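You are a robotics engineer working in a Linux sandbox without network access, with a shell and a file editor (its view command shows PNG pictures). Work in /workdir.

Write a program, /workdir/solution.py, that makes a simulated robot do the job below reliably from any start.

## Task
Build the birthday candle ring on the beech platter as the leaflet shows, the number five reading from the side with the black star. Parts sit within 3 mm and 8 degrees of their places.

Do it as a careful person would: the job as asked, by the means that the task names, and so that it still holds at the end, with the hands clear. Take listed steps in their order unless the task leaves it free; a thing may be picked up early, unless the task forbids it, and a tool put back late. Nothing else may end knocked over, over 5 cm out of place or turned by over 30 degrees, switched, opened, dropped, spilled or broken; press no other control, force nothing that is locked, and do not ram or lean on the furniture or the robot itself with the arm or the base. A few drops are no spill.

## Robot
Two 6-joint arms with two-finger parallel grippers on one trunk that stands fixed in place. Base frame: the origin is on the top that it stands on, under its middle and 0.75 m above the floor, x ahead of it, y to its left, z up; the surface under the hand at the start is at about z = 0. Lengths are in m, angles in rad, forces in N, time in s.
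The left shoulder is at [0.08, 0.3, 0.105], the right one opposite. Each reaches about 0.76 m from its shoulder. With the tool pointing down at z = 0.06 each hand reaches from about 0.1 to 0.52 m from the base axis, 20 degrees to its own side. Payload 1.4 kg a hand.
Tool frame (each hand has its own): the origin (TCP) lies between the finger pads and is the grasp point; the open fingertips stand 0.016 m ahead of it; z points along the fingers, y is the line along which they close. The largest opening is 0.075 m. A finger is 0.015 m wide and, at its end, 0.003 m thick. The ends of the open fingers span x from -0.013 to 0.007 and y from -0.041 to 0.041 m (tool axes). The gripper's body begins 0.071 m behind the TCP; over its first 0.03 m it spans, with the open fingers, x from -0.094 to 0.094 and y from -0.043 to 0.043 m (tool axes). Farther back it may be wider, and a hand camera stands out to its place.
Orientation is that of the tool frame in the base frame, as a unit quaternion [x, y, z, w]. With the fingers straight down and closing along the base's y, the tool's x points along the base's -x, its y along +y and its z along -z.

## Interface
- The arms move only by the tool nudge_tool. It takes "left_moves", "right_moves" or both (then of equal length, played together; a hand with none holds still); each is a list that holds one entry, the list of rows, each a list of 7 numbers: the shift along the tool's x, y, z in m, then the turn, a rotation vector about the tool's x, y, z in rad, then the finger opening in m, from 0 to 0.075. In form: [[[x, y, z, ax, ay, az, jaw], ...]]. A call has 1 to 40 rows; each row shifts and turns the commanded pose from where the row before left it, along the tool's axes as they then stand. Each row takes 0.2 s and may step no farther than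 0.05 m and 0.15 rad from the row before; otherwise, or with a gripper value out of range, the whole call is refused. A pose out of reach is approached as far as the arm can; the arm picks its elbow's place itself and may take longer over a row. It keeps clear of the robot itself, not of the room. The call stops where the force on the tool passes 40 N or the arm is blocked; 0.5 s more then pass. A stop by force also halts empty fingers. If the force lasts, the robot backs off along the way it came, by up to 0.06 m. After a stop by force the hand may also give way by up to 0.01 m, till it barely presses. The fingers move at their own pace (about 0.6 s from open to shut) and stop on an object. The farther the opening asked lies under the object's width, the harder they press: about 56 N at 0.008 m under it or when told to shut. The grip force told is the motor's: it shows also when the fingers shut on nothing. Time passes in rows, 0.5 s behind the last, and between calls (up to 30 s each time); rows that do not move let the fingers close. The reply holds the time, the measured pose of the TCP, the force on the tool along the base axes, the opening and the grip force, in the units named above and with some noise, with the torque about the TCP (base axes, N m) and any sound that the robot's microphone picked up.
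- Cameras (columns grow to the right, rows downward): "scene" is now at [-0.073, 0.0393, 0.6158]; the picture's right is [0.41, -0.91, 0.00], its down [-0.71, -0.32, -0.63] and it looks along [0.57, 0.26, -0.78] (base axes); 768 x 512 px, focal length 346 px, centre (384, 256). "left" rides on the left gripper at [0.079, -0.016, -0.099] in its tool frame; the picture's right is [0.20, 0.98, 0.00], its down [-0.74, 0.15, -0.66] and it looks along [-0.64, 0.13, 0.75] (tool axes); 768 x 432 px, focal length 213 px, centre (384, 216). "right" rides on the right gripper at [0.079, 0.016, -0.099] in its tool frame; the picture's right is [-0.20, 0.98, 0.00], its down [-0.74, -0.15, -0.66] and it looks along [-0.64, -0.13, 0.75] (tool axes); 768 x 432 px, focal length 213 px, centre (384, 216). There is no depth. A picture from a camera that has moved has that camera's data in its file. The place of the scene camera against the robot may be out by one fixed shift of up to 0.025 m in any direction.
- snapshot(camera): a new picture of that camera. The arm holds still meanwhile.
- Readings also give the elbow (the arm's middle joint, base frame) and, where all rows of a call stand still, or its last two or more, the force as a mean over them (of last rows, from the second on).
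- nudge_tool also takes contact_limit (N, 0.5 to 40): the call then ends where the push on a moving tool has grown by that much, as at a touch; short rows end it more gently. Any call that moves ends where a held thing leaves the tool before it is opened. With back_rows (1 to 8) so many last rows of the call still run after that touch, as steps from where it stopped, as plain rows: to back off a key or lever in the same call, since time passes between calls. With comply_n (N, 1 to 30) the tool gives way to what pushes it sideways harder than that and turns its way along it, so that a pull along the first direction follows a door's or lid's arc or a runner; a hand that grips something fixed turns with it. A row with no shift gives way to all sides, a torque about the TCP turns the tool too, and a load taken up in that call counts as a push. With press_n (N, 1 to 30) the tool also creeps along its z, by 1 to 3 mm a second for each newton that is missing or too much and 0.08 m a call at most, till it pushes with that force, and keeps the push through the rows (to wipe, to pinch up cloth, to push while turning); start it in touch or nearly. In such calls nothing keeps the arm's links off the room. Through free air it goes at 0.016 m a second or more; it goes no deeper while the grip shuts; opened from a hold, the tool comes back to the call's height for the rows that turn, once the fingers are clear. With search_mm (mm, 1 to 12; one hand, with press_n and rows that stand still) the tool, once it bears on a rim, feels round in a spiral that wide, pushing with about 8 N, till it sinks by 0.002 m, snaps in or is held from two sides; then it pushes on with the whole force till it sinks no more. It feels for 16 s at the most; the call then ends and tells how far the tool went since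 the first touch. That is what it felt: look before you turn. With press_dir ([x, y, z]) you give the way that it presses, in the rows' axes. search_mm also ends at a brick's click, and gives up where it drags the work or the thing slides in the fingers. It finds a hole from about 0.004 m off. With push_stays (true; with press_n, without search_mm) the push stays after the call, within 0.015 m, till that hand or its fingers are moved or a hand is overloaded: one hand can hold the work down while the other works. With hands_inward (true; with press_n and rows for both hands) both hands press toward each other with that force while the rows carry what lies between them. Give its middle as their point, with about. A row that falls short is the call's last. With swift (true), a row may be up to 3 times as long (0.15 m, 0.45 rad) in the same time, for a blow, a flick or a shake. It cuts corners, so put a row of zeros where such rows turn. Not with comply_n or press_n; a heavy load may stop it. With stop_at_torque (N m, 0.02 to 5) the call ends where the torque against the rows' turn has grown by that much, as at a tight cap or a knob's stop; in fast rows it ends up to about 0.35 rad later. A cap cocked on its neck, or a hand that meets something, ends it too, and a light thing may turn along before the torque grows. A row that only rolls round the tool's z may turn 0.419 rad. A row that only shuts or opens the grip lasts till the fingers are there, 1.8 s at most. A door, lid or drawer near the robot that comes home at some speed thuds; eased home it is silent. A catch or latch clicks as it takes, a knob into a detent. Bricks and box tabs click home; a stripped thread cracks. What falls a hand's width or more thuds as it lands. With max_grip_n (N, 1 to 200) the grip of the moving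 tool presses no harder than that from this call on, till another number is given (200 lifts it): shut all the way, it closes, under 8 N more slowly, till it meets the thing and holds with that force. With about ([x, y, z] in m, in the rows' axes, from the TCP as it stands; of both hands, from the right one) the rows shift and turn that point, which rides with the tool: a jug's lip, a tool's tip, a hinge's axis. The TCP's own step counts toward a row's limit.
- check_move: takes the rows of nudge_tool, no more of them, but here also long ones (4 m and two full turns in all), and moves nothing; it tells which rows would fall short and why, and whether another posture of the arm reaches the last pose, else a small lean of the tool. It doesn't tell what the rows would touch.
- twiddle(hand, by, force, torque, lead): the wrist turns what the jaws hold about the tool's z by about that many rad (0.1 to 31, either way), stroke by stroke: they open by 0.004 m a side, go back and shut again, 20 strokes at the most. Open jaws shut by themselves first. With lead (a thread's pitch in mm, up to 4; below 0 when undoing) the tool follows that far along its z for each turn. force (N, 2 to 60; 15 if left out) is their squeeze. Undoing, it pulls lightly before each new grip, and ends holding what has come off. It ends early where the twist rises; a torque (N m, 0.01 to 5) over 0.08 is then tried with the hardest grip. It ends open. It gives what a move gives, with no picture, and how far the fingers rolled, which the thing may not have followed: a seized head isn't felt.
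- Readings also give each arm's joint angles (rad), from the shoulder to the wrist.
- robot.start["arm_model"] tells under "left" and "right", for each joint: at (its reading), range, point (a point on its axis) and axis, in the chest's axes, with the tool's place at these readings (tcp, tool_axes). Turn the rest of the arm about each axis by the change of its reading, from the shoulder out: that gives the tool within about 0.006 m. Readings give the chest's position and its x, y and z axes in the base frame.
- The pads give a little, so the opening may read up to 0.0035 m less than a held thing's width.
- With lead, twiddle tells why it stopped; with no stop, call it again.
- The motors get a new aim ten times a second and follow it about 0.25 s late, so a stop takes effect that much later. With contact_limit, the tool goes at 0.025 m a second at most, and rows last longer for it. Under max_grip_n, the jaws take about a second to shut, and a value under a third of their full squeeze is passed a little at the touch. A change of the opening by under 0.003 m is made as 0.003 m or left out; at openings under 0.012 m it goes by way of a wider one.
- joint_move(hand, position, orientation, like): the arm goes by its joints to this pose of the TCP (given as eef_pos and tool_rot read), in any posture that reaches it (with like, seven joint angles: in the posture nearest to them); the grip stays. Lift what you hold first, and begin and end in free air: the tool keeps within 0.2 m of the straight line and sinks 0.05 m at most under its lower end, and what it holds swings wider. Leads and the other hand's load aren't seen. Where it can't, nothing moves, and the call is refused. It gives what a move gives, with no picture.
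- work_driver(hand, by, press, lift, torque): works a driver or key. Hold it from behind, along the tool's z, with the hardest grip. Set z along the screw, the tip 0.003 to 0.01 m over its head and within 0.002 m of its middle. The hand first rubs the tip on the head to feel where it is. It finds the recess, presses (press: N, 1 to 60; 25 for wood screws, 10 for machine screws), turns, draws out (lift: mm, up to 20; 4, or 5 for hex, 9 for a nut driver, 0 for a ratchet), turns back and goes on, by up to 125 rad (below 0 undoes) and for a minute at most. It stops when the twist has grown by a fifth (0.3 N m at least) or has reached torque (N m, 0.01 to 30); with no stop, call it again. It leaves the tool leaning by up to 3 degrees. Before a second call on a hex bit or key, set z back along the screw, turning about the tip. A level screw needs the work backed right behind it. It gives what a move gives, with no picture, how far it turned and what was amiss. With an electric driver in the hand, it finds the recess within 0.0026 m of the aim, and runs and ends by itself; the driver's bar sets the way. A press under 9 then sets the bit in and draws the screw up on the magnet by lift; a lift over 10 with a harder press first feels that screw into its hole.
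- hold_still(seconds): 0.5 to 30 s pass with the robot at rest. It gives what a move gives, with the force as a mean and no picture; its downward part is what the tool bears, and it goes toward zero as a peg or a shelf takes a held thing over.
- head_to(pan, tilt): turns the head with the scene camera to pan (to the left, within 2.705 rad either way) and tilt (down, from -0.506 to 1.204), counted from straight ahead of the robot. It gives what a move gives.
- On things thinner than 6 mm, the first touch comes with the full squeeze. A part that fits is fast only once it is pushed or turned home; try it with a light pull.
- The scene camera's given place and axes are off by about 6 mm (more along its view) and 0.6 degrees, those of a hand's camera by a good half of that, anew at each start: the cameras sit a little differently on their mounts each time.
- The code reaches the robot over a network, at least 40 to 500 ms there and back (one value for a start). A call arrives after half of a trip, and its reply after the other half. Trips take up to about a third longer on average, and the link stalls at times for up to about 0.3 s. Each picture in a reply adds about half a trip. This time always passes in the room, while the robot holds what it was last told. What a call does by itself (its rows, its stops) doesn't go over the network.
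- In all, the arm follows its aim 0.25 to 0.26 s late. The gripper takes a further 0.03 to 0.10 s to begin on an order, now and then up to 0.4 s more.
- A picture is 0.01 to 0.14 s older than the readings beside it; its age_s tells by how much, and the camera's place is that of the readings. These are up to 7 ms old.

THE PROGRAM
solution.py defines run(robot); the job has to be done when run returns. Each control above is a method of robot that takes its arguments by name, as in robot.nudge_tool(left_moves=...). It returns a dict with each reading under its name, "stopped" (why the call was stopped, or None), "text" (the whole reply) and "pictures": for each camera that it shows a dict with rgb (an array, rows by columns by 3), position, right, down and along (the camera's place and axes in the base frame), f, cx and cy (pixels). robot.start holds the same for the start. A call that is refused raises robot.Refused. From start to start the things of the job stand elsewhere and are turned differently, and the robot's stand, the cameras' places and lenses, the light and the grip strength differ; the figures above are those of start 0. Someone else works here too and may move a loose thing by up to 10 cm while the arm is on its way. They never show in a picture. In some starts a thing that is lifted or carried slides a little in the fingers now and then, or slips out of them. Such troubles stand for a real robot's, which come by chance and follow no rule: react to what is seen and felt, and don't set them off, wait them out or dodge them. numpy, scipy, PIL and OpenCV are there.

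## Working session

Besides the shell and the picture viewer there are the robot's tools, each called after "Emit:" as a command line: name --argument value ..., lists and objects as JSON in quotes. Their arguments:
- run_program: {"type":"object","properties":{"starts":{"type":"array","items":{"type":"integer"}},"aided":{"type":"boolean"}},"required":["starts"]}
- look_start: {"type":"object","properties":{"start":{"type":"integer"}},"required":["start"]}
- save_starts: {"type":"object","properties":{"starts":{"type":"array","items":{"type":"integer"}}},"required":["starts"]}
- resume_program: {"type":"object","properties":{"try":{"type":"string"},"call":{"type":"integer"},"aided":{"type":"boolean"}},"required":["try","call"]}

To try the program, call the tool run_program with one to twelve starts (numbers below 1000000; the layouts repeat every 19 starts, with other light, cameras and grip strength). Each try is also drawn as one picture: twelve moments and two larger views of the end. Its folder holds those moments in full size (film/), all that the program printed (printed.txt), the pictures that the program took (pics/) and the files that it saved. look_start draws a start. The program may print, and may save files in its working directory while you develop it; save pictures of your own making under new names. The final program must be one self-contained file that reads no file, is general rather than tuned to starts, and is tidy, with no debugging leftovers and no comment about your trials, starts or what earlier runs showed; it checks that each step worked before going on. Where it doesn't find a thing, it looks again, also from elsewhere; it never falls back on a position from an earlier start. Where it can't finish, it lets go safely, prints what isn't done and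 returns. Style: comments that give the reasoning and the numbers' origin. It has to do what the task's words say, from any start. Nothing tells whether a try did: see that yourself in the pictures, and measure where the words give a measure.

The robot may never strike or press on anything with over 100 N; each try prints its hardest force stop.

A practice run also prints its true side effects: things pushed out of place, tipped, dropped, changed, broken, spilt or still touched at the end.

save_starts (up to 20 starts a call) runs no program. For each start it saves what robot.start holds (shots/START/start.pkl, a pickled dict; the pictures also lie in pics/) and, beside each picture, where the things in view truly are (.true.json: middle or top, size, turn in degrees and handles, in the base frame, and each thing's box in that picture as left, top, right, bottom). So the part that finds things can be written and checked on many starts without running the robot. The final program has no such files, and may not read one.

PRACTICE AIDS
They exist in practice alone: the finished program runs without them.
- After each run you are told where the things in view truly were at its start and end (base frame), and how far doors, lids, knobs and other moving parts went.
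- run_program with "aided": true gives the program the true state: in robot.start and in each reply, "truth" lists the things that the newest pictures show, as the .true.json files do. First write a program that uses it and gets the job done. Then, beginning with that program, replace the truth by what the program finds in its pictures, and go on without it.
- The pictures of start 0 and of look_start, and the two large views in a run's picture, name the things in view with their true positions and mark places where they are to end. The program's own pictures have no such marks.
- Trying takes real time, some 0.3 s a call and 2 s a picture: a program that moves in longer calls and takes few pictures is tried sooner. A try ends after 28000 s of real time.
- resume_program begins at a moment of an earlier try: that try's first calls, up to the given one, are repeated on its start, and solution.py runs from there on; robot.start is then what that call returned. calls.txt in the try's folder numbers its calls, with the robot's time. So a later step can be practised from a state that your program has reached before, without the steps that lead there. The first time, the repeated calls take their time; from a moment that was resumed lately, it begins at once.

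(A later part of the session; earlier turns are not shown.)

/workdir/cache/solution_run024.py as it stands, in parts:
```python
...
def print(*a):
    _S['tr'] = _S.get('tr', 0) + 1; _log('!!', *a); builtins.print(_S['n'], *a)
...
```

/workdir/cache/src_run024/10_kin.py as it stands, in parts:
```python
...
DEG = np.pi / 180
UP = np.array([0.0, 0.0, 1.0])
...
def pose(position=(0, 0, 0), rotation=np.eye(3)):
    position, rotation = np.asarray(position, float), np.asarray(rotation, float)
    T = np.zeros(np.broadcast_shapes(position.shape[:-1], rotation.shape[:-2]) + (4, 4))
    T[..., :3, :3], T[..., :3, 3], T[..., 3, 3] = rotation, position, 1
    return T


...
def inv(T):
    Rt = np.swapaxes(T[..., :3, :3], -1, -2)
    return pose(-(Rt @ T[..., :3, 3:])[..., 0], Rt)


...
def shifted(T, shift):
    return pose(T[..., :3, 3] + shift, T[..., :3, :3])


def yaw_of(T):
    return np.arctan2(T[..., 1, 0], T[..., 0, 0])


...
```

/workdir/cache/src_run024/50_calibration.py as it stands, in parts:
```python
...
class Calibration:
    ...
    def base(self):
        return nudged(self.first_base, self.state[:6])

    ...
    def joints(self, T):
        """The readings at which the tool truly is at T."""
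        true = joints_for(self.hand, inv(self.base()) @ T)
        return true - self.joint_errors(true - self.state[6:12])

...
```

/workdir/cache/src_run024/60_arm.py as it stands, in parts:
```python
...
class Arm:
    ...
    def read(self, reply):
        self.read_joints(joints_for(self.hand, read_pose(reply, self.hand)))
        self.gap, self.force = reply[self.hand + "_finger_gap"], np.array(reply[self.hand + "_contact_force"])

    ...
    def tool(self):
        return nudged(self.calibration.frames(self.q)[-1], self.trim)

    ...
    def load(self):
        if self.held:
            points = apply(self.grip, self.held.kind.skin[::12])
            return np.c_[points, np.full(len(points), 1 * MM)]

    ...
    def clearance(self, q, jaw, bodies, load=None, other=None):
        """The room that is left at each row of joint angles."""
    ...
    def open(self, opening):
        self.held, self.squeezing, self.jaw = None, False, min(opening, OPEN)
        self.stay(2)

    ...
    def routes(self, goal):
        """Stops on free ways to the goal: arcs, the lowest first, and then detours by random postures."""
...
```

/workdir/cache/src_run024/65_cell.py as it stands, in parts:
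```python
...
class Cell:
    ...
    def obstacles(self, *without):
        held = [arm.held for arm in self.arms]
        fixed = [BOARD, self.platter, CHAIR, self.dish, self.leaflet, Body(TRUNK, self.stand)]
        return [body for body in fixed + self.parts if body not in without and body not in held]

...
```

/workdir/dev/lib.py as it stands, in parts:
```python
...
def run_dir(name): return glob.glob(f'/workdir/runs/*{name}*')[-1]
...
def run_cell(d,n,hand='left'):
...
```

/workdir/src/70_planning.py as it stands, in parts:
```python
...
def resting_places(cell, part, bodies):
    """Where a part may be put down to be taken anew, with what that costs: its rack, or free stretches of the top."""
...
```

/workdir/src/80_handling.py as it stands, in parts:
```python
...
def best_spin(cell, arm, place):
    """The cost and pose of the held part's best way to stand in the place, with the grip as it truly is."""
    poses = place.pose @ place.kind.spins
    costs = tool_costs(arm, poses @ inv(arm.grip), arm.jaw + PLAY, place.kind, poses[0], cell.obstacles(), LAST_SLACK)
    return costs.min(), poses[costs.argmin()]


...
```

```bash
cd /workdir; cat dev/drop.py dev/debug.py dev/t10.py dev/h4.py; cat dev/lib.py; ls runs/025*
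```

```text
# ---- development only: lets parts fall, to try the recovery ----
_take2 = take; _dropped = {}; _rng = None
_WANT = {'flower': 1, 'tree': 1, 'heart': 1, 'candle': 3}
_S['tr'] = -25
def take(cell, plan):
    global _rng
    _take2(cell, plan); arm, part = plan.arm, plan.part; name = part.kind.name
    _rng = _rng or np.random.default_rng(int(cell.base[1, 3] * 1e6) % 1000)
    if plan.place in cell.places and plan.place not in _dropped and sum(p.kind is part.kind for p in _dropped) < _WANT.get(name, 0):
        _dropped[plan.place] = 1; a = _rng.uniform(0, 6.3); r = _rng.uniform(0.003, 0.015)
        arm.slide(shifted(arm.tool, np.array([r * np.cos(a), r * np.sin(a), _rng.uniform(0.005, 0.03)])))
        _log('DROP', name, part.pose[:3, 3] * 1e3); arm.open(0.04); cell.lose(part); raise Trouble('dropped')


# ---- development only: logging ----
import time, traceback, builtins, pickle
_L = open('log.txt', 'w'); _S = dict(n=0, pic=0, t=0, view=None)
np.set_printoptions(precision=1, suppress=True, linewidth=200)
def _log(*a): builtins.print(*a, file=_L, flush=True)
def print(*a):
    _S['tr'] = _S.get('tr', 0) + 1; _log('!!', *a); builtins.print(_S['n'], *a)
def _st(s): return '%s %s' % (s[:3] * 1e3, s[3:] / DEG)
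_call = Cell.call
def _c(self, control, **k):
    if _S['n'] > 1500 or _S.get('tr', 0) > 12: raise RuntimeError('dev abort')
    r = _call(self, control, **k); _S['n'] += 1; _S['t'] = r['time_s']
    h = 'right' if 'right_moves' in k else 'left'; a = self.arms[h == 'right']
    o = {x: v for x, v in k.items() if 'moves' not in x and x != 'press_dir'}
    _log('   c%d t%.0f %s rows%d %s tool%s%s gap%.1f F%s %s %s' % (_S['n'], r['time_s'], h[0], len(k.get(h + '_moves', [[]])[0]), o or '', a.tool[:3, 3] * 1e3,
         ' foot%s' % (a.held.pose[:3, 3] * 1e3) if a.held else '', a.gap * 1e3, a.force, (r['stopped'] or '')[:110], r.get('sound', '')))
    if 'search_mm' in k: _log('   ', r['text'].split('time_s')[0])
    return r
Cell.call = _c
_loc = locate_camera
def locate_camera(view, *a):
    f = _loc(view, *a); view.fit = f; return f
def _wl(fn):
    def g(self, *a):
        t = time.process_time(); v = fn(self, *a); _S['n'] += 1; _S['pic'] += 1; _S['view'] = v; v.number = _S['pic']
        _log('  look c%d p%d sup%.2f n%d blur%.2f %s cpu%.1f' % (_S['n'], _S['pic'], v.fit.support, v.fit.count, v.blur, 'trim ' + _st(a[0].trim) if a else 'head', time.process_time() - t), '' if v.located else 'NOT LOCATED')
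        _V.append(dict(number=v.number, call=_S['n'], camera=v.camera, balls=v.balls, mount=v.mount, gap=v.gap, located=v.located, cast=v.colours.cast,
                       parts=[(p.kind.name, p.pose) for p in self.parts], platter=self.platter.pose, held=[self.parts.index(x.held) for x in self.arms if x.held]))
        return v
    return g
_V = []
Cell.look, Cell.look_from_head = _wl(Cell.look), _wl(Cell.look_from_head)
_fk = Cell.find_kit
def _f(self):
    _fk(self); _S['n'] += 1; _S['pic'] += 1; _log('kit', self.base[:2, 3] * 1e3, yaw_of(self.base) / DEG)
Cell.find_kit = _f
_lose = Cell.lose
def _l(self, part):
    _log('LOSE', part.kind.name, part.middle * 1e3, part.place and part.place.name); _lose(self, part)
Cell.lose = _l
_acc = Votes.accepted
def _a(self, kind, fits, bodies, least):
    r = _acc(self, kind, fits, bodies, least)
    for p in r:
        p.fit = [f for f in fits if f.pose is p.pose][0]; s, c = np.array([presence(p, v, bodies) for v in self.best_views(p, bodies)]).T; p.paint = s @ c / max(s.sum(), 1e-6)
    return r
Votes.accepted = _a
_search = Cell.search
def _s(self):
    _log('SEARCH', [k.name for k in self.missing()]); old = list(self.parts); t = time.process_time(); _search(self)
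    for p in self.parts:
        if p not in old: _log('  found', p.kind.name, p.middle * 1e3, 'tilt %.0f yaw %.0f sup %.2f paint %.2f' % (tilt_of(p.pose) / DEG, yaw_of(p.pose) / DEG, p.fit.support, p.paint), p.place and p.place.name)
    _log('  still missing', [k.name for k in self.missing()], 'leaflet', self.leaflet.pose[:2, 3] * 1e3, 'dish', self.dish.pose[:2, 3] * 1e3, 'cpu %.0f' % (time.process_time() - t))
Cell.search = _s
_fits = []
_Fit = Fit.__init__
def _fi(self, *a):
    _Fit(self, *a); _fits.append(self)
Fit.__init__ = _fi
def _wm(fn, who):
    def g(cell, x, view, *a):
        p = who(x)
        if p is None: return fn(cell, x, view, *a)
        T = p.pose; del _fits[:]
        try: return fn(cell, x, view, *a)
        finally:
            _log('  ' + fn.__name__.strip('<lambda>'), p.kind.name if isinstance(p, Part) else 'platter', _st(step_to(T, p.pose)), 'sup', ' '.join('%.2f' % f.support for f in _fits), 'n', _fits[-1].count if _fits else 0, 'at', p.pose[:3, 3] * 1e3, 'tilt %.1f' % (tilt_of(p.pose) / DEG))
            _V[-1]['held'] = [cell.parts.index(x.held) for x in cell.arms if x.held]; _V[-1]['parts'] = [(q.kind.name, q.pose) for q in cell.parts]; _V[-1]['platter'] = cell.platter.pose
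    return g
measure = _wm(measure, lambda p: p)
def _m1(c, a, v, s, se):
    _mh0(c, a, v, s, se); _fits[:] = [_fits[0]] + [f for f in _fits if f.pose is a.held.pose]
_mh = _wm(_m1, lambda a: a.held); _mh0 = measure_held; _m1.__name__ = ''
def measure_held(cell, arm, view, standing=False, searching=False):
    _L.write('  STAND' if standing else '  air'); _mh(cell, arm, view, standing, searching)
measure_carrier = _wm(measure_carrier, lambda pl: pl.on and pl.on.part)
_take, _put, _release, _push = take, Insertion.run, Insertion.release, Insertion.push
def take(cell, plan):
    T = plan.start @ plan.hold
    _log('TAKE', plan.part.kind.name, plan.part.middle * 1e3, '->', plan.place.name, plan.arm.hand, 'cost %.1f tooltilt %.0f' % (plan.cost, 180 - tilt_of(T) / DEG), 'spot', plan.spot * 1e3, 'grip', apply(plan.hold, plan.spot) * 1e3, 'cpu %.0f' % time.process_time())
    _take(cell, plan)
def _p(self):
    place = self.place; _log('PUT', place.name, place.pose[:3, 3] * 1e3, 'rim %.1f' % ((place.pose[2, 3] + place.depth) * 1e3)); _put(self)
Insertion.run = _p
def _off(self):
    s = step_to(self.home, self.part.pose); R = self.arm.tool[:3, :3]; y = R[:, 1]; x = np.cross(y, UP)
    return 'off(tool x,y) %.2f %.2f h %.1f rot %s' % (s[:3] @ x * 1e3, s[:3] @ y * 1e3, self.height * 1e3, s[3:] / DEG)
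def _pu(self, insist):
    _log('  PUSH', _off(self)); ok = _push(self, insist); _log('  PUSHED', ok, _off(self)); return ok
Insertion.push = _pu
_rim = Insertion.learn_from_rim
def _ri(self):
    _log('  RIM', _off(self)); _rim(self); _log('  RIM learnt', _off(self))
Insertion.learn_from_rim = _ri
def _re(self):
    _log('RELEASE held-home', _st(step_to(self.home, self.part.pose))); _release(self)
Insertion.release = _re
_is = seen_pose
def seen_pose(cell, part, guesses, views, least):
    del _fits[:]; T = _is(cell, part, guesses, views, least); f = _fits[0]
    _log('  seated', part.kind.name, T is not None, 'sup', ' '.join('%.2f' % g.support for g in _fits), 'n', f.count, _st(step_to(part.kind.alike(guesses[0], f.pose), f.pose if T is None else T)))
    if len(views) > 1:
        N = cell.platter.pose; q = place = part.place; chain = np.eye(4)
        while q.on: chain = q.seat @ chain; q = q.on
        m = step_to(place.kind.alike(N @ chain, f.pose), f.pose); _S.setdefault('worst', []).append((size(m[:3]) * 1e3, size(m[3:]) / DEG, place.name))
    return T
_barred = Arm.is_barred
def _b(self, path):
    r = _barred(self, path); _S['n'] += 1
    if r: _log('  BARRED', self.hand)
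    return r
Arm.is_barred = _b
_run = run
def run(robot):
    try: _run(robot)
    except Exception: _log(traceback.format_exc()); builtins.print(traceback.format_exc()[-600:])
    if 'worst' in _S: w = _S['worst'][-18:]; builtins.print('worst %.1f mm %s;' % max(w)[::2], '%.1f deg %s' % max(x[1:] for x in w))
    pickle.dump(_V, open('views.pkl', 'wb')); builtins.print('calls', _S['n'], 'pics', _S['pic'], 'time', _S['t'], 'cpu %.0f' % time.process_time())
# offline planning of the whole job
exec(open('/workdir/dev/lib.py').read())
def offline_cell(st):
    vs,things,K=load_views(st); cell=Cell(Replay(st)); cell.base=cell.stand=inv(K); cell.floor=0; byname={k.name:k for k in KN.values()}
    for a in cell.arms: a.calibration=Calibration(a.hand,cell.base)
    cell.parts=[Part(byname[n],T) for n,T in pickle.load(open(f'cache/parts_{st}.pkl','rb'))]
    if st==26 and sum(p.kind is CUP for p in cell.parts)<5: cell.parts.append(Part(CUP,level(-.179,.331)))
    cell.dish=Body(DISH,pickle.load(open(f'cache/dish_{st}.pkl','rb'))); cell.leaflet=Body(LEAFLET,pickle.load(open(f'cache/leaf_{st}.pkl','rb'))); cell.working=min(cell.arms,key=lambda a:size(apply(cell.base,ARM_BASE[a.hand]))); return cell
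def play(cell,places):
    o=[]
    for place in places:
        for k in range(6):
            C=[p for p in cell.parts if p.kind is place.kind and not p.place]; old=list(cell.parts)
            try: pl=choose(cell,place)
            except Trouble: cell.parts=old; o.append(place.kind.name[:3]+':NONE'); p=C[0]; break
            p=pl.part; cell.working=pl.arm; pl.arm.pictures=9; p.pose=pl.place.pose
            o.append('%s%s%.1f%s'%(p.kind.name[:3],pl.arm.hand[0].upper(),pl.cost,'' if pl.place is place else '>'+pl.place.name))
            if pl.place is place: break
        else: o.append('LOOP'); p=C[0]
        p.pose=place.pose; p.place=place; place.part=p
    return o
if __name__=='__main__':
  for st in map(int,sys.argv[1:]):
    cell=offline_cell(st); t=time.time(); o=play(cell,cell.places)
    print(st,' '.join(o),round(time.time()-t),flush=True)
exec(open('/workdir/dev/lib.py').read())
import re
ims=[]
for run,kind,pt in (('025_start196',HEART,(-.102,-.158,.02)),('025_start195',TREE,(.191,-.305,.01)),('025_start195',FLOWER,(-.105,-.316,.027))):
    d=run_dir(run); V=all_views(d); pt=np.array(pt); c=[]
    for n,x in V.items():
        if x['mount'] is not None and not x['held'] and any(k==kind.name and size(apply(T,kind.shape.middle)-pt)<.008 for k,T in x['parts']) or (x['mount'] is not None and not any(k==kind.name for k,T in x['parts']) and n>60):
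            c.append((size(x['camera'][:3,3]-pt),n))
    out=[]
    for _,n in sorted(c):
        v=run_view(d,n)
        if v.shows(pt[None])[0] and v.colours[kind.paint][tuple(v.project(pt).astype(int)[::-1])]>.2: out.append(zoom(v,pt,[],r=.07,px=300))
        if len(out)==2: break
    ims+=out
save('z',ims,3)
# loads the program's parts for offline work
import glob,pickle,json,sys,os,time
for _f in sorted(glob.glob('/workdir/src/[1-8]*.py')): exec(compile(open(_f).read(),_f,'exec'))
def tool_axes(yaw, pitch=0.0, lean=0.0):
    """Fingers down with the camera looking along yaw; pitch tips the fingers that way, lean to the side."""
    return turn(2, yaw) @ turn(1, -np.asarray(pitch)) @ turn(0, lean) @ FINGERS_DOWN
KIT=[BOARD,Body(PLATTER,np.eye(4))]
_acc=Votes.accepted
def _a(self,kind,fits,bodies,least):
    r=_acc(self,kind,fits,bodies,least)
    for p in r:
        p.fit=[f for f in fits if f.pose is p.pose][0]; s,c=np.array([presence(p,v,bodies) for v in self.best_views(p,bodies)]).T; p.paint=s@c/max(s.sum(),1e-6)
    return r
Votes.accepted=_a
np.set_printoptions(precision=2,suppress=True,linewidth=170)
def draw(view,bodies,k=2,others=None,col=(0,255,255),im=None):
    if im is None: im=cv2.resize(view.rgb,None,fx=k,fy=k,interpolation=cv2.INTER_CUBIC)
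    for b in bodies:
        W,_=view.edges_of(b,others or bodies)
        for x,y in (view.project(W)+.5)*k-.5: cv2.circle(im,(int(x*16),int(y*16)),9,col,-1,cv2.LINE_AA,4)
    return im
def save(name,ims,nc=2):
    h=max(i.shape[0] for i in ims); w=max(i.shape[1] for i in ims); M=np.zeros((h*((len(ims)+nc-1)//nc),w*nc,3),'u1')
    for n,i in enumerate(ims): M[n//nc*h:n//nc*h+i.shape[0],n%nc*w:n%nc*w+i.shape[1]]=i
    cv2.imwrite('/workdir/v/'+name+'.png',M[...,::-1])
def truth_K(things):
    p=[t for t in things if t['name']=='beech platter'][0]; return level(*p['centre'][:2],0,(p['yaw']+90)*DEG)
def load_survey(start):
    D=pickle.load(open(glob.glob(f'/workdir/runs/0[01]*_start{start}/survey.pkl')[0],'rb')); vs=[]
    for d in D['views']:
        v=View(dict(rgb=d['rgb'],f=d['f'],cx=d['centre'][0]+.5,cy=d['centre'][1]+.5),d['camera'],d['balls'],d['mount'],d['gap']); v.located=d.get('located',True); vs.append(v)
    K=truth_K(D['truth']); things={}
    for t in D['truth']: things[(t['name'],*t['centre'])]=t
    return vs,K,list(things.values()),D['state']
def load_pics(d):
    out=[]
    for f in sorted(glob.glob(d+'/pics/*.json')):
        if f.endswith('true.json') or '/000_' in f: continue
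        p=json.load(open(f)); p['rgb']=cv2.imread(f[:-4]+'png')[...,::-1].copy(); p['name']=f[:-5].split('_')[-1]; out.append(p)
    return out
class Replay:
    def __init__(s,st):
        s.dir=glob.glob(f'/workdir/runs/0[01]*_start{st}')[0]; s.pics=load_pics(s.dir); s.k=0; s.start={}
        for h in HANDS:
            T=tool_pose(h,PARKED[h]); s.start.update({h+'_eef_pos':T[:3,3],h+'_tool_rot':Rotation.from_matrix(T[:3,:3]).as_quat(),h+'_finger_gap':.075,h+'_contact_force':[0,0,0],'stopped':None})
    def nudge_tool(s,**k): return s.start
    def check_move(s,**k): return dict(text='')
    def snapshot(s,camera): s.k+=1; return dict(pictures={camera:s.pics[s.k-1]})
def load_views(st):
    D=pickle.load(open(f'/workdir/cache/views_{st}.pkl','rb')); vs=[]
    for d in D['views']:
        v=View(dict(rgb=d['rgb'],f=d['f'],cx=d['centre'][0]+.5,cy=d['centre'][1]+.5),d['camera'],d['balls'],d['mount'],d['gap']); v.located=d.get('located',True); vs.append(v)
    return vs,D['things'],D['K']
KN={'red ring quarter':RED,'yellow ring quarter':YELLOW,'blue ring quarter':BLUE,'green ring quarter':GREEN,'number five':FIVE,'heart figure':HEART,'tree figure':TREE,'flower figure':FLOWER,'candle cup':CUP,'birthday candle':CANDLE}
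def crops(vs,point,bodies=(),n=4,r=.06,px=380):
    out=[]
    for v in sorted([v for v in vs if v.shows(point[None])[0]],key=lambda v:-sharpness(v,point))[:n]:
        w=int(r*v.f/size(point-v.eye)); c=v.project(point); k=px/2/w
        M=np.array([[k,0,px/2-k*c[0]],[0,k,px/2-k*c[1]]]); 
        if v.mount is not None: M=np.array([[-k,0,px/2+k*c[0]],[0,-k,px/2+k*c[1]]])
        im=cv2.warpAffine(v.rgb,M,(px,px),flags=cv2.INTER_CUBIC)
        for b in bodies:
            for x,y in v.project(v.edges_of(b,bodies,1.5)[0])@M[:,:2].T+M[:,2]: cv2.circle(im,(int(x*16),int(y*16)),10,(0,255,255),-1,cv2.LINE_AA,4)
        out.append(im)
    return out+[np.zeros((px,px,3),'u1')]*(n-len(out))
def sub(f,a,b):
    s=open(f).read(); assert a in s,(f,a); open(f,'w').write(s.replace(a,b))
BYNAME={k.name:k for k in KN.values()}
def run_dir(name): return glob.glob(f'/workdir/runs/*{name}*')[-1]
import functools
@functools.lru_cache(4)
def all_views(d): return {v['number']:v for v in pickle.load(open(d+'/views.pkl','rb'))}
def run_view(d,n):
    "picture number n of a run, as a View with its parts"
    V=all_views(d)[n]
    f=sorted((x for x in glob.glob(d+'/pics/*.json') if '/000_' not in x and 'true' not in x),key=lambda x:int(os.path.basename(x).split('_')[0]))[n-1]
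    p=json.load(open(f)); p['rgb']=cv2.imread(f[:-4]+'png')[...,::-1].copy()
    v=View(p,V['camera'],V['balls'],V['mount'],V['gap']); v.pic=p; v.parts=[Part(BYNAME[k],T) for k,T in V['parts']]; v.held=v.parts[V['held'][0]] if V['held'] else None
    v.platter=Body(PLATTER,V.get('platter',np.eye(4))); v.colours=Colours(v,KIT,V['cast']); v.info=V; return v
def zoom(v,point,bodies=(),r=.05,px=560,others=None,col=(0,255,255)):
    w=r*v.f/size(point-v.eye); c=v.project(point); k=px/2/w; s=-1 if v.mount is not None else 1
    M=np.array([[s*k,0,px/2-s*k*c[0]],[0,s*k,px/2-s*k*c[1]]]); im=cv2.warpAffine(v.rgb,M,(px,px),flags=cv2.INTER_CUBIC)
    for b in bodies:
        for x,y in v.project(v.edges_of(b,others or bodies,1.5)[0])@M[:,:2].T+M[:,2]: cv2.circle(im,(int(x*16),int(y*16)),12,col,-1,cv2.LINE_AA,4)
    return im
def run_cell(d,n,hand='left'):
    "an offline cell in the state of picture n of a run"
    import re
    L=open(d+'/log.txt').read(); m=re.search(r'kit \[(.*?)\] (\S+)',L); V=all_views(d)[n]
    cell=Cell(Replay(19)); cell.base=level(*np.array(m[1].split(),float)*MM,0,float(m[2])*DEG); cell.floor=0; cell.stand=cell.base
    for a in cell.arms: a.calibration=Calibration(a.hand,cell.base); a.pictures=9
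    cell.platter.pose=V['platter']; cell.parts=[Part(BYNAME[k],T) for k,T in V['parts']]
    st=int(d.split('start')[-1]); cell.dish=Body(DISH,pickle.load(open(f'/workdir/cache/dish_{19+st%19}.pkl','rb'))); cell.leaflet=Body(LEAFLET,pickle.load(open(f'/workdir/cache/leaf_{19+st%19}.pkl','rb')))
    for pl in cell.places:
        for p in cell.parts:
            if pl.is_open and p.kind is pl.kind and not p.place and pl.takes(p.pose): pl.part,p.place=p,pl
    arm=cell.working=cell.arms[hand=='right']
    if V['mount'] is not None: arm.q=arm.joints(V['camera']@inv(V['mount']))
    if V['held']: arm.held=cell.parts[V['held'][0]]; arm.grip=inv(arm.tool)@arm.held.pose; arm.jaw=V['gap']
    return cell
def scatter(x,y,c=None,lim=None,title='',px=430,step=20):
    x,y=np.asarray(x,float),np.asarray(y,float); lim=lim or (x.min()-5,x.max()+5,y.min()-5,y.max()+5); im=np.full((px,px,3),255,'u1')
    X=lambda v:int((v-lim[0])/(lim[1]-lim[0])*px); Y=lambda v:int(px-(v-lim[2])/(lim[3]-lim[2])*px)
    for g in np.arange(np.ceil(lim[0]/step),lim[1]/step)*step: cv2.line(im,(X(g),0),(X(g),px),(220,)*3); cv2.putText(im,'%d'%g,(X(g),px-3),0,.3,(0,0,0))
    for g in np.arange(np.ceil(lim[2]/step),lim[3]/step)*step: cv2.line(im,(0,Y(g)),(px,Y(g)),(220,)*3); cv2.putText(im,'%d'%g,(0,Y(g)),0,.3,(0,0,0))
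    c=np.zeros(len(x)) if c is None else np.asarray(c,float); cols=cv2.applyColorMap(((c-c.min())/(np.ptp(c)+1e-9)*255).astype('u1')[None],cv2.COLORMAP_JET)[0][:,::-1]
    for a,b,k in zip(x,y,cols): cv2.circle(im,(X(a),Y(b)),2,tuple(map(int,k)),-1)
    cv2.putText(im,'%s c %.0f..%.0f'%(title,c.min(),c.max()),(25,12),0,.4,(0,0,0)); cv2.rectangle(im,(0,0),(px-1,px-1),(0,0,0)); return im
def recalibrate(cell,d):
    "replays the calibration of both arms from a run's pictures"
    files=sorted((x for x in glob.glob(d+'/pics/*.json') if '/000_' not in x and 'true' not in x),key=lambda x:int(os.path.basename(x).split('_')[0]))
    for n,V in sorted(all_views(d).items()):
        hand=files[n-1][:-5].split('_')[-1]
        if hand not in HANDS or not V['located']: continue
        arm=cell.arms[hand=='right']; c=arm.calibration; q=joints_for(hand,camera_of(json.load(open(files[n-1])))@inv(MOUNT[hand]))
        e,r=c.expect(c.mount); c.learn(e,r,V['mount'],np.linalg.inv(trust_of(.5,.1)))
        e,r=c.expect(lambda:c.camera(q)); c.learn(e,r,V['camera'],2*ARM_NOISE)
runs/025_start193:
calls.txt
film
film.png
log.txt
pics
printed.txt
solution.py
views.pkl

runs/025_start195:
calls.txt
film
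film.png
log.txt
pics
printed.txt
solution.py
views.pkl

runs/025_start196:
calls.txt
film
film.png
log.txt
pics
printed.txt
solution.py
views.pkl
```

```bash
cd /workdir; python3 dev/h4.py; cat src/20_shapes.py | head -200
```

```text
# ======================================================================================
# Shapes. Every solid is a union of prisms (flat outlines pulled along their z). One
# distance map per outline serves for hiding edges, for silhouettes and for clearances.
# ======================================================================================

def circle(radius, x=0.0, y=0.0, start=0.0, end=360.0):
    count = int(max(40, 1.2 * radius) * abs(end - start) / 360) + 1
    a = np.radians(np.linspace(start, end, count, endpoint=abs(end - start) < 360))
    return np.c_[x + radius * np.cos(a), y + radius * np.sin(a)]


def box(x0, x1, y0, y1):
    return np.array([[x0, y0], [x1, y0], [x1, y1], [x0, y1]], float)


def along_loop(loop, spacing):
    """Evenly spaced points round a closed outline, and the number of the side that each lies on."""
    sides = np.roll(loop, -1, 0) - loop
    ends = np.cumsum(size(sides))
    run = np.arange(spacing / 2, ends[-1], spacing)
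    k = np.searchsorted(ends, run)
    return loop[k] + sides[k] + unit(sides[k]) * (run - ends[k])[:, None], k


class Prism:
    """Outline, holes and heights are given in mm. sharp: which edges show in pictures.
    rounded: how far from bottom and top the edges show, where these are rounded off."""

    MARGIN = 0.02

    def __init__(self, outline, z0, z1, paint="wood", holes=(), frame=np.eye(4), sharp="top sides bottom", rounded=(0, 0)):
        self.loops = [self._wound(np.array(outline) * MM, 1)] + [self._wound(np.array(h) * MM, -1) for h in holes]
        self.low = np.r_[self.loops[0].min(0), z0 * MM]
        self.high = np.r_[self.loops[0].max(0), z1 * MM]
        self.paint, self.frame, self.to_local, self.sharp = paint, frame, inv(frame), sharp
        self.rims = (z0 + rounded[0]) * MM, (z1 - rounded[1]) * MM
        self.box = np.sort(apply(frame, np.array([self.low, self.high])), 0)
        self.cell = 0.25 * MM if (self.high - self.low).max() < 0.25 else 0.5 * MM
        self.corner = self.low[:2] - self.MARGIN
        inside = np.zeros(np.ceil((self.high[:2] + self.MARGIN - self.corner) / self.cell).astype(int)[::-1], np.uint8)
        cv2.fillPoly(inside, [np.round((p - self.corner) / self.cell * 16).astype(np.int32) for p in self.loops], 1, shift=4)
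        away, deep = (cv2.distanceTransform(m, cv2.DIST_L2, 5) for m in (1 - inside, inside))
        self.map = (away - deep + inside) * np.float32(self.cell)

    @staticmethod
    def _wound(loop, sense):
        following = np.roll(loop, -1, 0)
        area = (loop[:, 0] * following[:, 1] - loop[:, 1] * following[:, 0]).sum()
        return loop if area * sense > 0 else loop[::-1]

    def outline_distance(self, p):
        cells = (p[..., :2] - self.corner) / self.cell
        clipped = np.clip(cells, 0, np.array(self.map.shape[::-1]) - 1)
        index = (clipped + 0.5).astype(int)
        return self.map[index[..., 1], index[..., 0]] + np.abs(cells - clipped).max(-1) * self.cell

    def distance(self, points):
        p = apply(self.to_local, points)
        a, b = self.outline_distance(p), np.maximum(self.low[2] - p[..., 2], p[..., 2] - self.high[2])
        return np.where((a > 0) & (b > 0), np.hypot(a, b), np.maximum(a, b))

    def blocks(self, eye, points, skin):
        """Which of the lines from the eye to the points run deeper than skin through the prism."""
        eye, ways = apply(self.to_local, eye), apply(self.to_local, points)
        ways -= eye
        ways[np.abs(ways) < 1e-9] = 1e-9
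        low, high = np.r_[self.low[:2], self.rims[0]] + skin, np.r_[self.high[:2], self.rims[1]] - skin
        t0, t1 = (low - eye) / ways, (high - eye) / ways
        enter, leave = np.maximum(np.minimum(t0, t1).max(1), 0), np.minimum(np.maximum(t0, t1).min(1), 1)
        hit = (enter < leave) & (high[2] > low[2])
        if hit.any():
            t = enter[hit, None] + (leave - enter)[hit, None] * np.linspace(0, 1, 14)
            hit[hit] = self.outline_distance(eye + t[..., None] * ways[hit, None]).min(1) < -skin
        return hit

    def skin(self, spacing):
        """Points all over the surface."""
        rims = [along_loop(loop, spacing)[0] for loop in self.loops] + [self.loops[0][::len(self.loops[0]) // 16 + 1]]
        grid = np.mgrid[self.low[0]:self.high[0]:spacing, self.low[1]:self.high[1]:spacing].reshape(2, -1).T
        heights = np.linspace(self.low[2], self.high[2], int((self.high[2] - self.low[2]) / spacing) + 2)
        layers = [(np.vstack(rims), heights), (grid[self.outline_distance(grid) < 0], heights[[0, -1]])]
        return apply(self.frame, np.vstack([np.c_[flat, np.full(len(flat), z)] for flat, zs in layers for z in zs]))

    def edges(self, spacing):
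        """Rows of: point, direction, the normals of the two faces that meet there, 1 if they meet at a corner."""
        rows = []

        def add(points, direction, first, second, corner):
            columns = np.broadcast_arrays(points, direction, first, second)
            rows.append(np.c_[np.hstack(columns), np.full(len(points), corner)])

        z0, z1 = self.rims
        for loop in self.loops:
            along = unit(np.c_[np.roll(loop, -1, 0) - loop, np.zeros(len(loop))])
            outward = np.cross(along, UP)
            flat, k = along_loop(loop, spacing)
            points = np.c_[flat, np.zeros(len(k))]
            if "top" in self.sharp:
                add(points + z1 * UP, along[k], UP, outward[k], 1)
            if "bottom" in self.sharp:
                add(points + z0 * UP, along[k], -UP, outward[k], 1)
            heights = np.arange(z0 + spacing / 2, z1, spacing)[:, None]
            for k, bend in enumerate(np.cross(np.roll(along, 1, 0), along)[:, 2]):
                if "sides" in self.sharp and bend > 0 and len(heights):
                    add(np.r_[loop[k], 0] + heights * UP, UP, outward[k - 1], outward[k], bend > 0.65)
        rows = np.vstack(rows) if rows else np.zeros((0, 13))
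        rows[:, :12] = (rows[:, :12].reshape(-1, 3) @ self.frame[:3, :3].T).reshape(-1, 12)
        rows[:, :3] += self.frame[:3, 3]
        return rows


class Cone(Prism):
    """A candle's tip. Its edges are the cone's; as a solid it counts as a thin core."""

    def __init__(self, radius, z0, z1, paint):
        super().__init__(circle(radius / 4), z0, z1, paint)
        self.foot = np.insert(circle(radius), 2, z0, axis=1) * MM

    def edges(self, spacing):
        ways = self.high * UP - self.foot
        normals = unit(np.cross(ways, np.roll(ways, -1, 0)))
        return np.vstack([np.c_[self.foot + t * ways, unit(ways), np.roll(normals, 1, 0), normals, 0 * ways[:, 0]]
                          for t in np.linspace(0.1, 0.65, 6)])


class Shape:
    def __init__(self, prisms, spacing=1 * MM):
        self.prisms = prisms
        rows = []
        for prism in prisms:
            edges = prism.edges(spacing)
            probe = edges[:, :3] + 0.3 * MM * (edges[:, 6:9] + edges[:, 9:12])
            for other in prisms:  # an edge inside a neighbour, or flush with it, doesn't show
                if other is not prism:
                    keep = other.distance(probe) > 0.38 * MM
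                    edges, probe = edges[keep], probe[keep]
            rows.append(edges)
        rows = np.vstack(rows)
        self.points, self.directions, self.first, self.second = (rows[:, k:k + 3] for k in (0, 3, 6, 9))
        self.corner = rows[:, 12] > 0
        self.low, self.high = np.min([p.box[0] for p in prisms], 0), np.max([p.box[1] for p in prisms], 0)
        self.middle, self.radius = (self.low + self.high) / 2, size(self.high - self.low) / 2

    def distance(self, points, far=1.0):
        """Distances from the surface (negative inside); those over `far` are not worked out."""
        distances = np.full(len(points), far)
        for prism in self.prisms:
            near = ((points > prism.box[0] - far) & (points < prism.box[1] + far)).all(1)
            distances[near] = np.minimum(distances[near], prism.distance(points[near]))
        return distances

    def blocks(self, eye, points, skin=0.35 * MM):
        ways = unit(points - eye)
        near = np.flatnonzero(size(np.cross(self.middle - eye, ways)) < self.radius + abs(skin))
        hidden = np.zeros(len(points), bool)
        for prism in self.prisms:
            if len(near):
                hit = prism.blocks(eye, points[near], skin)
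                hidden[near[hit]] = True
                near = near[~hit]
        return hidden


class Hull:
    """A convex solid through the given corners (mm)."""

    def __init__(self, corners):
        self.planes = np.unique(ConvexHull(np.array(corners) * MM).equations.round(6), axis=0)

    def blocks(self, eye, points, margin):
        outside = self.planes[:, :3] @ eye + self.planes[:, 3] - margin
        rates = (points - eye) @ self.planes[:, :3].T
        crossing = -outside / np.where(np.abs(rates) < 1e-9, 1e-9, rates)
        enter, leave = np.where(rates < 0, crossing, 0).max(1), np.where(rates >= 0, crossing, 1).min(1)
        return enter < np.minimum(leave, 1)


class Body:
    """A shape that stands somewhere."""

    def __init__(self, shape, T):
        self.shape, self.pose = shape, T

    @property
    def middle(self):
        return apply(self.pose, self.shape.middle)

    def distance(self, points, far=1.0):
        return self.shape.distance(apply(inv(self.pose), points), far)

    def blocks(self, eye, points):
        to_local = inv(self.pose)
        return self.shape.blocks(apply(to_local, eye), apply(to_local, points))
```

View /workdir/v/z.png

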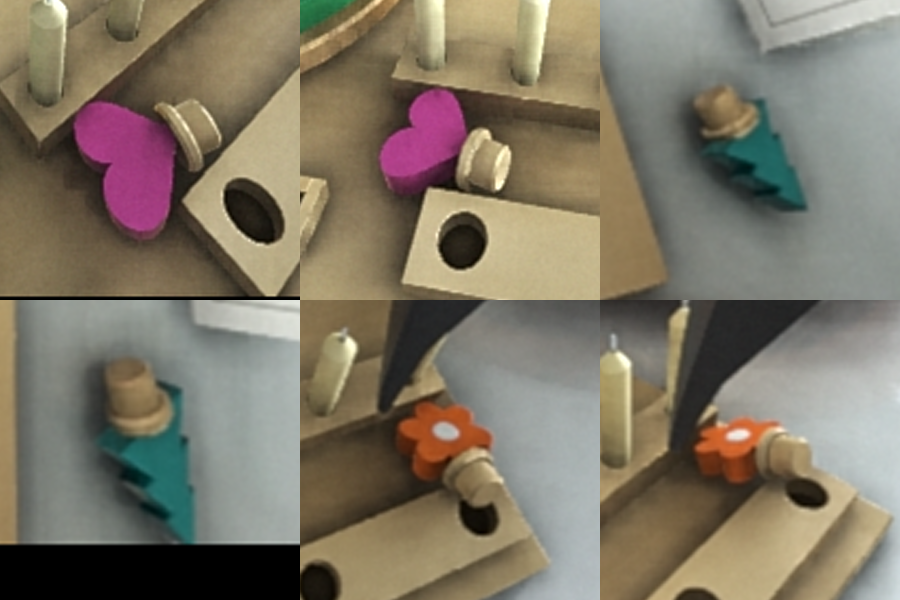

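```bash
cd /workdir; grep -n -B14 -A6 "no free way" runs/025_start195/log.txt | cut -c1-230 | head -80; grep -n -B8 -A3 "no free way" runs/024_start205/log.txt | cut -c1-230 | head -30
```

```text
558-  look c409 p89 sup0.78 n918 blur0.87 head cpu0.2 
559-  found flower [-105.1 -316.    27.5] tilt 115 yaw 169 sup 0.70 paint 0.56 None
560-  still missing [] leaflet [219. -61.] dish [ 108.5 -571. ] cpu 26
561-TAKE flower [-105.1 -316.    27.5] -> top left cost 19.2 tooltilt 13 spot [ 1.   0.  13.5] grip [ 0.  0. 40.] cpu 124
562-   c411 t720 l rows33  tool[-101.3 -319.1   71.9] gap46.1 F[-1.   0.   2.6]  
563-  look c412 p90 sup0.78 n749 blur1.23 trim [-1.9  0.3 -0.9] [ 0.1  0.1 -0.3] cpu0.3 
564-  easure flower [-0.1 -0.3  0. ] [ 0.3 -2.3 -0.2] sup 0.64 0.66 0.52 0.51 0.57 0.42 0.64 0.65 0.53 0.50 0.57 0.43 n 163 at [-127.9 -315.9   38.1] tilt 112.6
565-   c413 t722 l rows1  tool[ -95.6 -320.3   68.5] gap46.1 F[ 1.1 -1.6  1.8]  
566-   c414 t724 l rows7 {'contact_limit': 10} tool[ -95.6 -316.6   34.9] gap46.1 F[-0.3  1.   2.7]  
567-   c415 t726 l rows3 {'max_grip_n': 60} tool[ -95.4 -316.7   34.6] gap35.3 F[-0.1 -1.7  2.2]  
568-  look c416 p91 sup0.66 n702 blur1.21 trim [-1.   1.3 -1.2] [ 0.2  0.2 -0.1] cpu0.3 
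569-  STAND   flower [0.5 1.9 0.2] [0.5 0.  0.2] sup 0.33 0.33 n 173 at [-127.4 -314.    38.3] tilt 112.6
570-   c417 t729 l rows5  tool[ -93.7 -314.6   57.8] foot[-126.2 -313.6   61.4] gap35.3 F[-0.5  0.1 -2.8]  
571-PUT top [-254.9  170.    12.6] rim 12.6
572:!! flower at 157.5 degrees: there is no free way for the left arm
573-   c418 t737 l rows8  tool[ -94.  -315.6  127.4] foot[-126.5 -314.8  131.1] gap35.3 F[ 0.4  2.5 -3.3]  
574-PUT top [-127.9 -315.9   38.1] rim 38.1
575-   c420 t744 l rows24  tool[ -94.9 -316.6   57.3] foot[-127.4 -315.6   61.3] gap35.3 F[-1.  -3.   0.6]  
576-  look c421 p92 sup0.73 n660 blur1.22 trim [-1.7  0.1 -1.5] [ 0.1  0.4 -0.4] cpu0.2 
577-  air   flower [-1.7  0.3 -2.8] [-0.  -1.1 -0. ] sup 0.43 0.58 n 192 at [-131.2 -314.5   57.4] tilt 112.4
578-   c423 t747 l rows3  tool[ -93.6 -319.3   62.3] foot[-127.8 -317.6   63.5] gap35.3 F[-0.4 -0.6 -2.1]  
--
602-  easure flower [ 0.3 -0.1  0.6] [-1.5  1.6  0.6] sup 0.73 0.72 0.47 0.38 0.48 0.33 0.72 0.72 0.49 0.39 0.47 0.32 n 155 at [-126.3 -315.8   39.7] tilt 115.0
603-   c441 t772 l rows1  tool[ -92.3 -317.7   69.7] gap46.1 F[-0.6 -0.3 -0.9]  
604-   c442 t774 l rows1  tool[ -92.  -318.5   70.5] gap46.1 F[-2.3  2.2 -1.7]  
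605-   c443 t776 l rows7 {'contact_limit': 10} tool[ -92.9 -316.9   37.8] gap46.1 F[ 1.  -1.   1.1]  
606-   c444 t777 l rows1  tool[ -92.  -317.2   36.6] gap46.1 F[-0.4  0.3  1.5]  
607-   c445 t778 l rows1  tool[ -93.1 -315.1   34.3] gap46.1 F[ 1.4 -3.   1.1]  
608-   c446 t779 l rows1  tool[ -92.4 -317.4   36. ] gap46.1 F[-0.5  3.2 -1.1]  
609-   c447 t780 l rows1  tool[ -92.1 -317.2   36.1] gap46.1 F[ 0.2 -1.  -0.4]  
610-   c448 t781 l rows1  tool[ -91.9 -316.7   36.1] gap46.1 F[ 0.9 -2.7  0.7]  
611-   c449 t783 l rows3 {'max_grip_n': 60} tool[ -92.4 -315.9   36.7] gap34.9 F[-0.6  0.7  0.1]  
612-  look c450 p97 sup0.72 n712 blur1.25 trim [-0.2  0.4  0.1] [-0.2  0.2 -0. ] cpu0.3 
613-  STAND   flower [ 0.1  0.8 -0.1] [ 0.  -0.2 -0. ] sup 0.46 0.46 n 170 at [-126.2 -315.    39.6] tilt 114.9
614-   c451 t786 l rows5  tool[ -93.7 -314.6   60.7] foot[-126.9 -313.9   63.5] gap34.9 F[-0.1  0.6 -1.7]  
615-PUT top [-205.1  170.    12.6] rim 12.6
616:!! flower at 157.5 degrees: there is no free way for the left arm
617-   c452 t792 l rows8  tool[ -93.5 -315.9  129.6] foot[-126.6 -315.1  132.3] gap34.9 F[ 0.1 -1.  -2.7]  
618-PUT top [-126.3 -315.8   39.7] rim 39.7
619-PUT top [-222.4 -337.6   12.6] rim 12.6
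620-   c454 t801 l rows28  tool[-242.3 -314.1   46.5] foot[-219.4 -337.    39. ] gap34.9 F[-0.8  2.7  0.2]  
621-  look c455 p98 sup0.76 n747 blur1.20 trim [ 1.   0.4 -0. ] [-0. -0.  0.] cpu0.3 
622-  air   flower [ 0.6 -0.5 -1.6] [0.1 0.1 0. ] sup 0.54 0.66 n 206 at [-218.2 -337.1   37.2] tilt 96.8
631-   c448 t613 l rows1  tool[-244.5 -320.1   43.1] foot[-233.4 -319.9   -1.4] gap11.1 F[-0.1  1.7  3.7]  
632-  PUSHED True off(tool x,y) -6.57 -0.17 h -1.4 rot [ 0.3 -2.3 -0.7]
633-RELEASE held-home [ 6.6  0.1 -1.4] [ 0.3 -2.3 -0.7]
634-   c449 t614 l rows2  tool[-246.7 -320.8   39.2] gap23.0 F[ 0.   0.  -0.7]  
635-   c450 t616 l rows4  tool[-247.9 -321.4   66.5] gap23.0 F[-1.7 -0.7 -2.4]  
636-  look c451 p92 sup0.88 n584 blur0.99 trim [ 0.2  0.8 -1.5] [ 0.3 -0.2  0.1] cpu0.2 
637-  easure heart [ 6.5  0.5 -0.1] [ 0.   0.  -0.6] sup 0.63 0.69 0.82 0.82 0.90 0.88 0.83 0.82 n 81 at [-233.5 -319.5   -0.1] tilt 0.0
638-TAKE heart [-233.5 -319.5   23.4] -> heart at 112.5 degrees left cost 0.9 tooltilt 0 spot [-3.  0.  3.] grip [ 0.  0. 36.] cpu 117
639:!! heart at 112.5 degrees: there is no free way for the left arm
640-   c452 t623 l rows10  tool[-248.8 -321.4  131.6] gap23.0 F[-1.4 -0.7 -0.7]  
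641-TAKE heart [-233.5 -319.6   23.4] -> heart at 112.5 degrees left cost 1.2 tooltilt 15 spot [-2.   0.   8.5] grip [ 0.  0. 36.] cpu 121
642-   c454 t628 l rows20  tool[-230.4 -318.2   72.6] gap23.0 F[ 0.  -0.3  1.6]  
```

```bash
cd /workdir; cat > dev/w1.py <<'E'
exec(open('/workdir/dev/lib.py').read())
d=run_dir('025_start195'); cell=run_cell(d,91); arm=cell.working
print('base',cell.base[:3,3],yaw_of(cell.base)/DEG,'q',arm.q)
part=arm.held
arm.q=arm.joints(shifted(arm.tool,.025*UP)); part.pose=arm.tool@arm.grip
rests=resting_places(cell,part,cell.obstacles())
for c,pl in rests:
    cost,spin=best_spin(cell,arm,pl)
    if cost<np.inf:
        goal=arm.joints(shifted(spin,.025*UP)@inv(arm.grip)); t=time.time()
        r=next(arm.routes(goal),None)
        print(pl.pose[:3,3]*1e3,round(cost,1),'goal',goal,'ends',arm.clearance(np.array([arm.q,goal]),arm.jaw,cell.obstacles(),arm.load())*1e3,r is not None,round(time.time()-t,1))
E
python3 dev/w1.py; sed -n 60,175p src/10_kin.py
```

```text
base [-0.31 -0.46  0.  ] 0.06048948746438212 q [-1.18 -0.3   2.5   0.88  0.27 -2.03]
[-254.91  170.     12.62] 2.4 goal [ 1.85  0.41  1.83  1.05 -0.51  1.24] ends [ 6.4 20. ] False 3.6
[-205.09  170.     12.62] 3.4 goal [ 1.19  0.47  1.75  1.13  0.49 -1.13] ends [ 6.4 17.1] False 2.4
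[-190.   -344.91   12.62] 3.4 goal [-1.36  0.31  2.02  1.32  0.11 -0.18] ends [ 6.4  16.54] True 0.1
[  62.39 -207.61   23.62] 2.9 goal [-0.43  0.05  2.25  0.62  0.5  -1.98] ends [ 6.4 20. ] True 1.0
[  80.   -214.91   23.62] 2.4 goal [-0.42  0.47  1.7   1.19  0.48 -1.1 ] ends [ 6.4 20. ] True 1.0
[  27.61 -282.39   23.62] 2.3 goal [-0.18  0.45  1.74  1.26 -0.43  0.89] ends [ 6.4 20. ] True 1.4
[  10.   -275.09   23.62] 2.4 goal [-0.1   0.05  2.25  0.78 -0.53  1.69] ends [ 6.4  18.16] True 1.6
def apply(T, points):
    return points @ np.swapaxes(T[..., :3, :3], -1, -2) + (T[:3, 3] if T.ndim == 2 else T[..., None, :3, 3])


def rotvec(R):
    return Rotation.from_matrix(R).as_rotvec()


def tilt_of(T):
    """The angle between a pose's z axis and the vertical."""
    return np.arccos(np.clip(T[..., 2, 2], -1, 1))


def nudged(T, step):
    """T shifted by step[:3] and turned about its own origin by step[3:], in the outer frame's axes."""
    return pose(T[:3, 3] + step[:3], Rotation.from_rotvec(step[3:]).as_matrix() @ T[:3, :3])


def step_to(A, B):
    """The step for which nudged(A, step) is B."""
    return np.r_[B[:3, 3] - A[:3, 3], rotvec(B[:3, :3] @ A[:3, :3].T)]


def shifted(T, shift):
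    return pose(T[..., :3, 3] + shift, T[..., :3, :3])


def yaw_of(T):
    return np.arctan2(T[..., 1, 0], T[..., 0, 0])


def wrap(angle):
    return (angle + np.pi) % (2 * np.pi) - np.pi


def unit(v):
    return v / np.maximum(np.linalg.norm(v, axis=-1, keepdims=True), 1e-12)


def size(v):
    return np.linalg.norm(v, axis=-1)


# ======================================================================================
# The arm's kinematics. All figures are read off robot.start["arm_model"]. The six joints
# are counted so that both arms share one set of formulas: swing, shoulder, elbow, wrist
# pitch, wrist lean (0 = in the arm's plane) and roll.
# ======================================================================================

ARM_BASE = {"left": np.array([0.06, 0.3, 0.105]), "right": np.array([0.06, -0.3, 0.105])}
SHOULDER_OUT, UPPER_ARM, FOREARM, FOREARM_BEND, WRIST = 0.02, 0.264, 0.25224, -0.2402, 0.074
TOOL_FROM_WRIST = np.array([0.044, 0.0, 0.1663])
FINGERS_DOWN = np.diag([-1.0, 1.0, -1.0])
JOINT_MIN = np.array([-2.58, -1.535, 0.035, -1.535, -1.535, -2.059])
JOINT_MAX = np.array([2.58, 2.059, 3.054, 1.535, 1.535, 2.059])


def arm_frames(hand, q):
    """Frames of the six links, each with its origin on its joint's axis, then the tool's frame."""
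    q = np.moveaxis(np.asarray(q), -1, 0)
    swing = pose(ARM_BASE[hand], turn(2, q[0]))
    upper = swing @ pose((SHOULDER_OUT, 0, 0), turn(1, q[1]))
    fore = upper @ pose((0, 0, UPPER_ARM), turn(1, q[2] + FOREARM_BEND))
    pitch = fore @ pose((0, 0, FOREARM), turn(1, q[3] - FOREARM_BEND - np.pi))
    lean = pitch @ pose((0, 0, -WRIST), turn(0, q[4]))
    roll = lean @ pose((0, 0, 0), turn(2, q[5]))
    return swing, upper, fore, pitch, lean, roll, roll @ pose(FINGERS_DOWN @ TOOL_FROM_WRIST, FINGERS_DOWN)


def tool_pose(hand, q):
    return arm_frames(hand, q)[-1]


def joint_room(q):
    """How far (rad) joint angles stay inside their limits; < 0: out of reach. A nearly straight elbow can't
    follow small moves: its room is the reach left until it is bent by only 0.2 rad, in forearm lengths."""
    bend = np.maximum(q[..., 2] + FOREARM_BEND, 0)
    return np.minimum(np.minimum(q - JOINT_MIN, JOINT_MAX - q).min(-1), (bend ** 2 - 0.2 ** 2) / 4)


def joints_for(hand, T):
    """Elbow-up joint angles for tool poses; with a straight elbow where they are too far away."""
    R = T[..., :3, :3] @ FINGERS_DOWN
    centre = T[..., :3, 3] - T[..., :3, :3] @ TOOL_FROM_WRIST - ARM_BASE[hand]
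    swing = np.arctan2(centre[..., 1], centre[..., 0])
    R = turn(2, -swing) @ R
    lean = -np.arcsin(np.clip(R[..., 1, 2], -1, 1))
    pitch = np.arctan2(R[..., 0, 2], R[..., 2, 2])
    roll = np.arctan2(R[..., 1, 0], R[..., 1, 1])
    out = np.hypot(centre[..., 0], centre[..., 1]) - SHOULDER_OUT + WRIST * np.sin(pitch)
    high = centre[..., 2] + WRIST * np.cos(pitch)
    cos_bend = (out ** 2 + high ** 2 - UPPER_ARM ** 2 - FOREARM ** 2) / (2 * UPPER_ARM * FOREARM)
    bend = np.arccos(np.clip(cos_bend, -1, 1))
    shoulder = np.arctan2(out, high) - np.arctan2(FOREARM * np.sin(bend), UPPER_ARM + FOREARM * np.cos(bend))
    elbow = bend - FOREARM_BEND
    return np.stack([swing, shoulder, elbow, pitch + np.pi - shoulder - elbow, lean, roll], -1)


def read_pose(reply, hand):
    return pose(reply[hand + "_eef_pos"], Rotation.from_quat(reply[hand + "_tool_rot"]).as_matrix())


def rows_along(poses, jaws):
    """The rows of nudge_tool that lead from each pose to the next."""
    rows = []
    for A, B, jaw in zip(poses, poses[1:], np.broadcast_to(jaws, len(poses) - 1)):
        D = inv(A) @ B
        rows.append([float(v) for v in (*D[:3, 3], *rotvec(D[:3, :3]), jaw)])
    return rows


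def straight(A, B, max_shift=0.03, max_turn=0.12):
    """Poses on the straight way from A to B, both included."""
    step = step_to(A, B)
    count = int(max(1, np.ceil(size(step[:3]) / max_shift), np.ceil(size(step[3:]) / max_turn)))
    return [nudged(A, step * k / count) for k in range(count + 1)]
```

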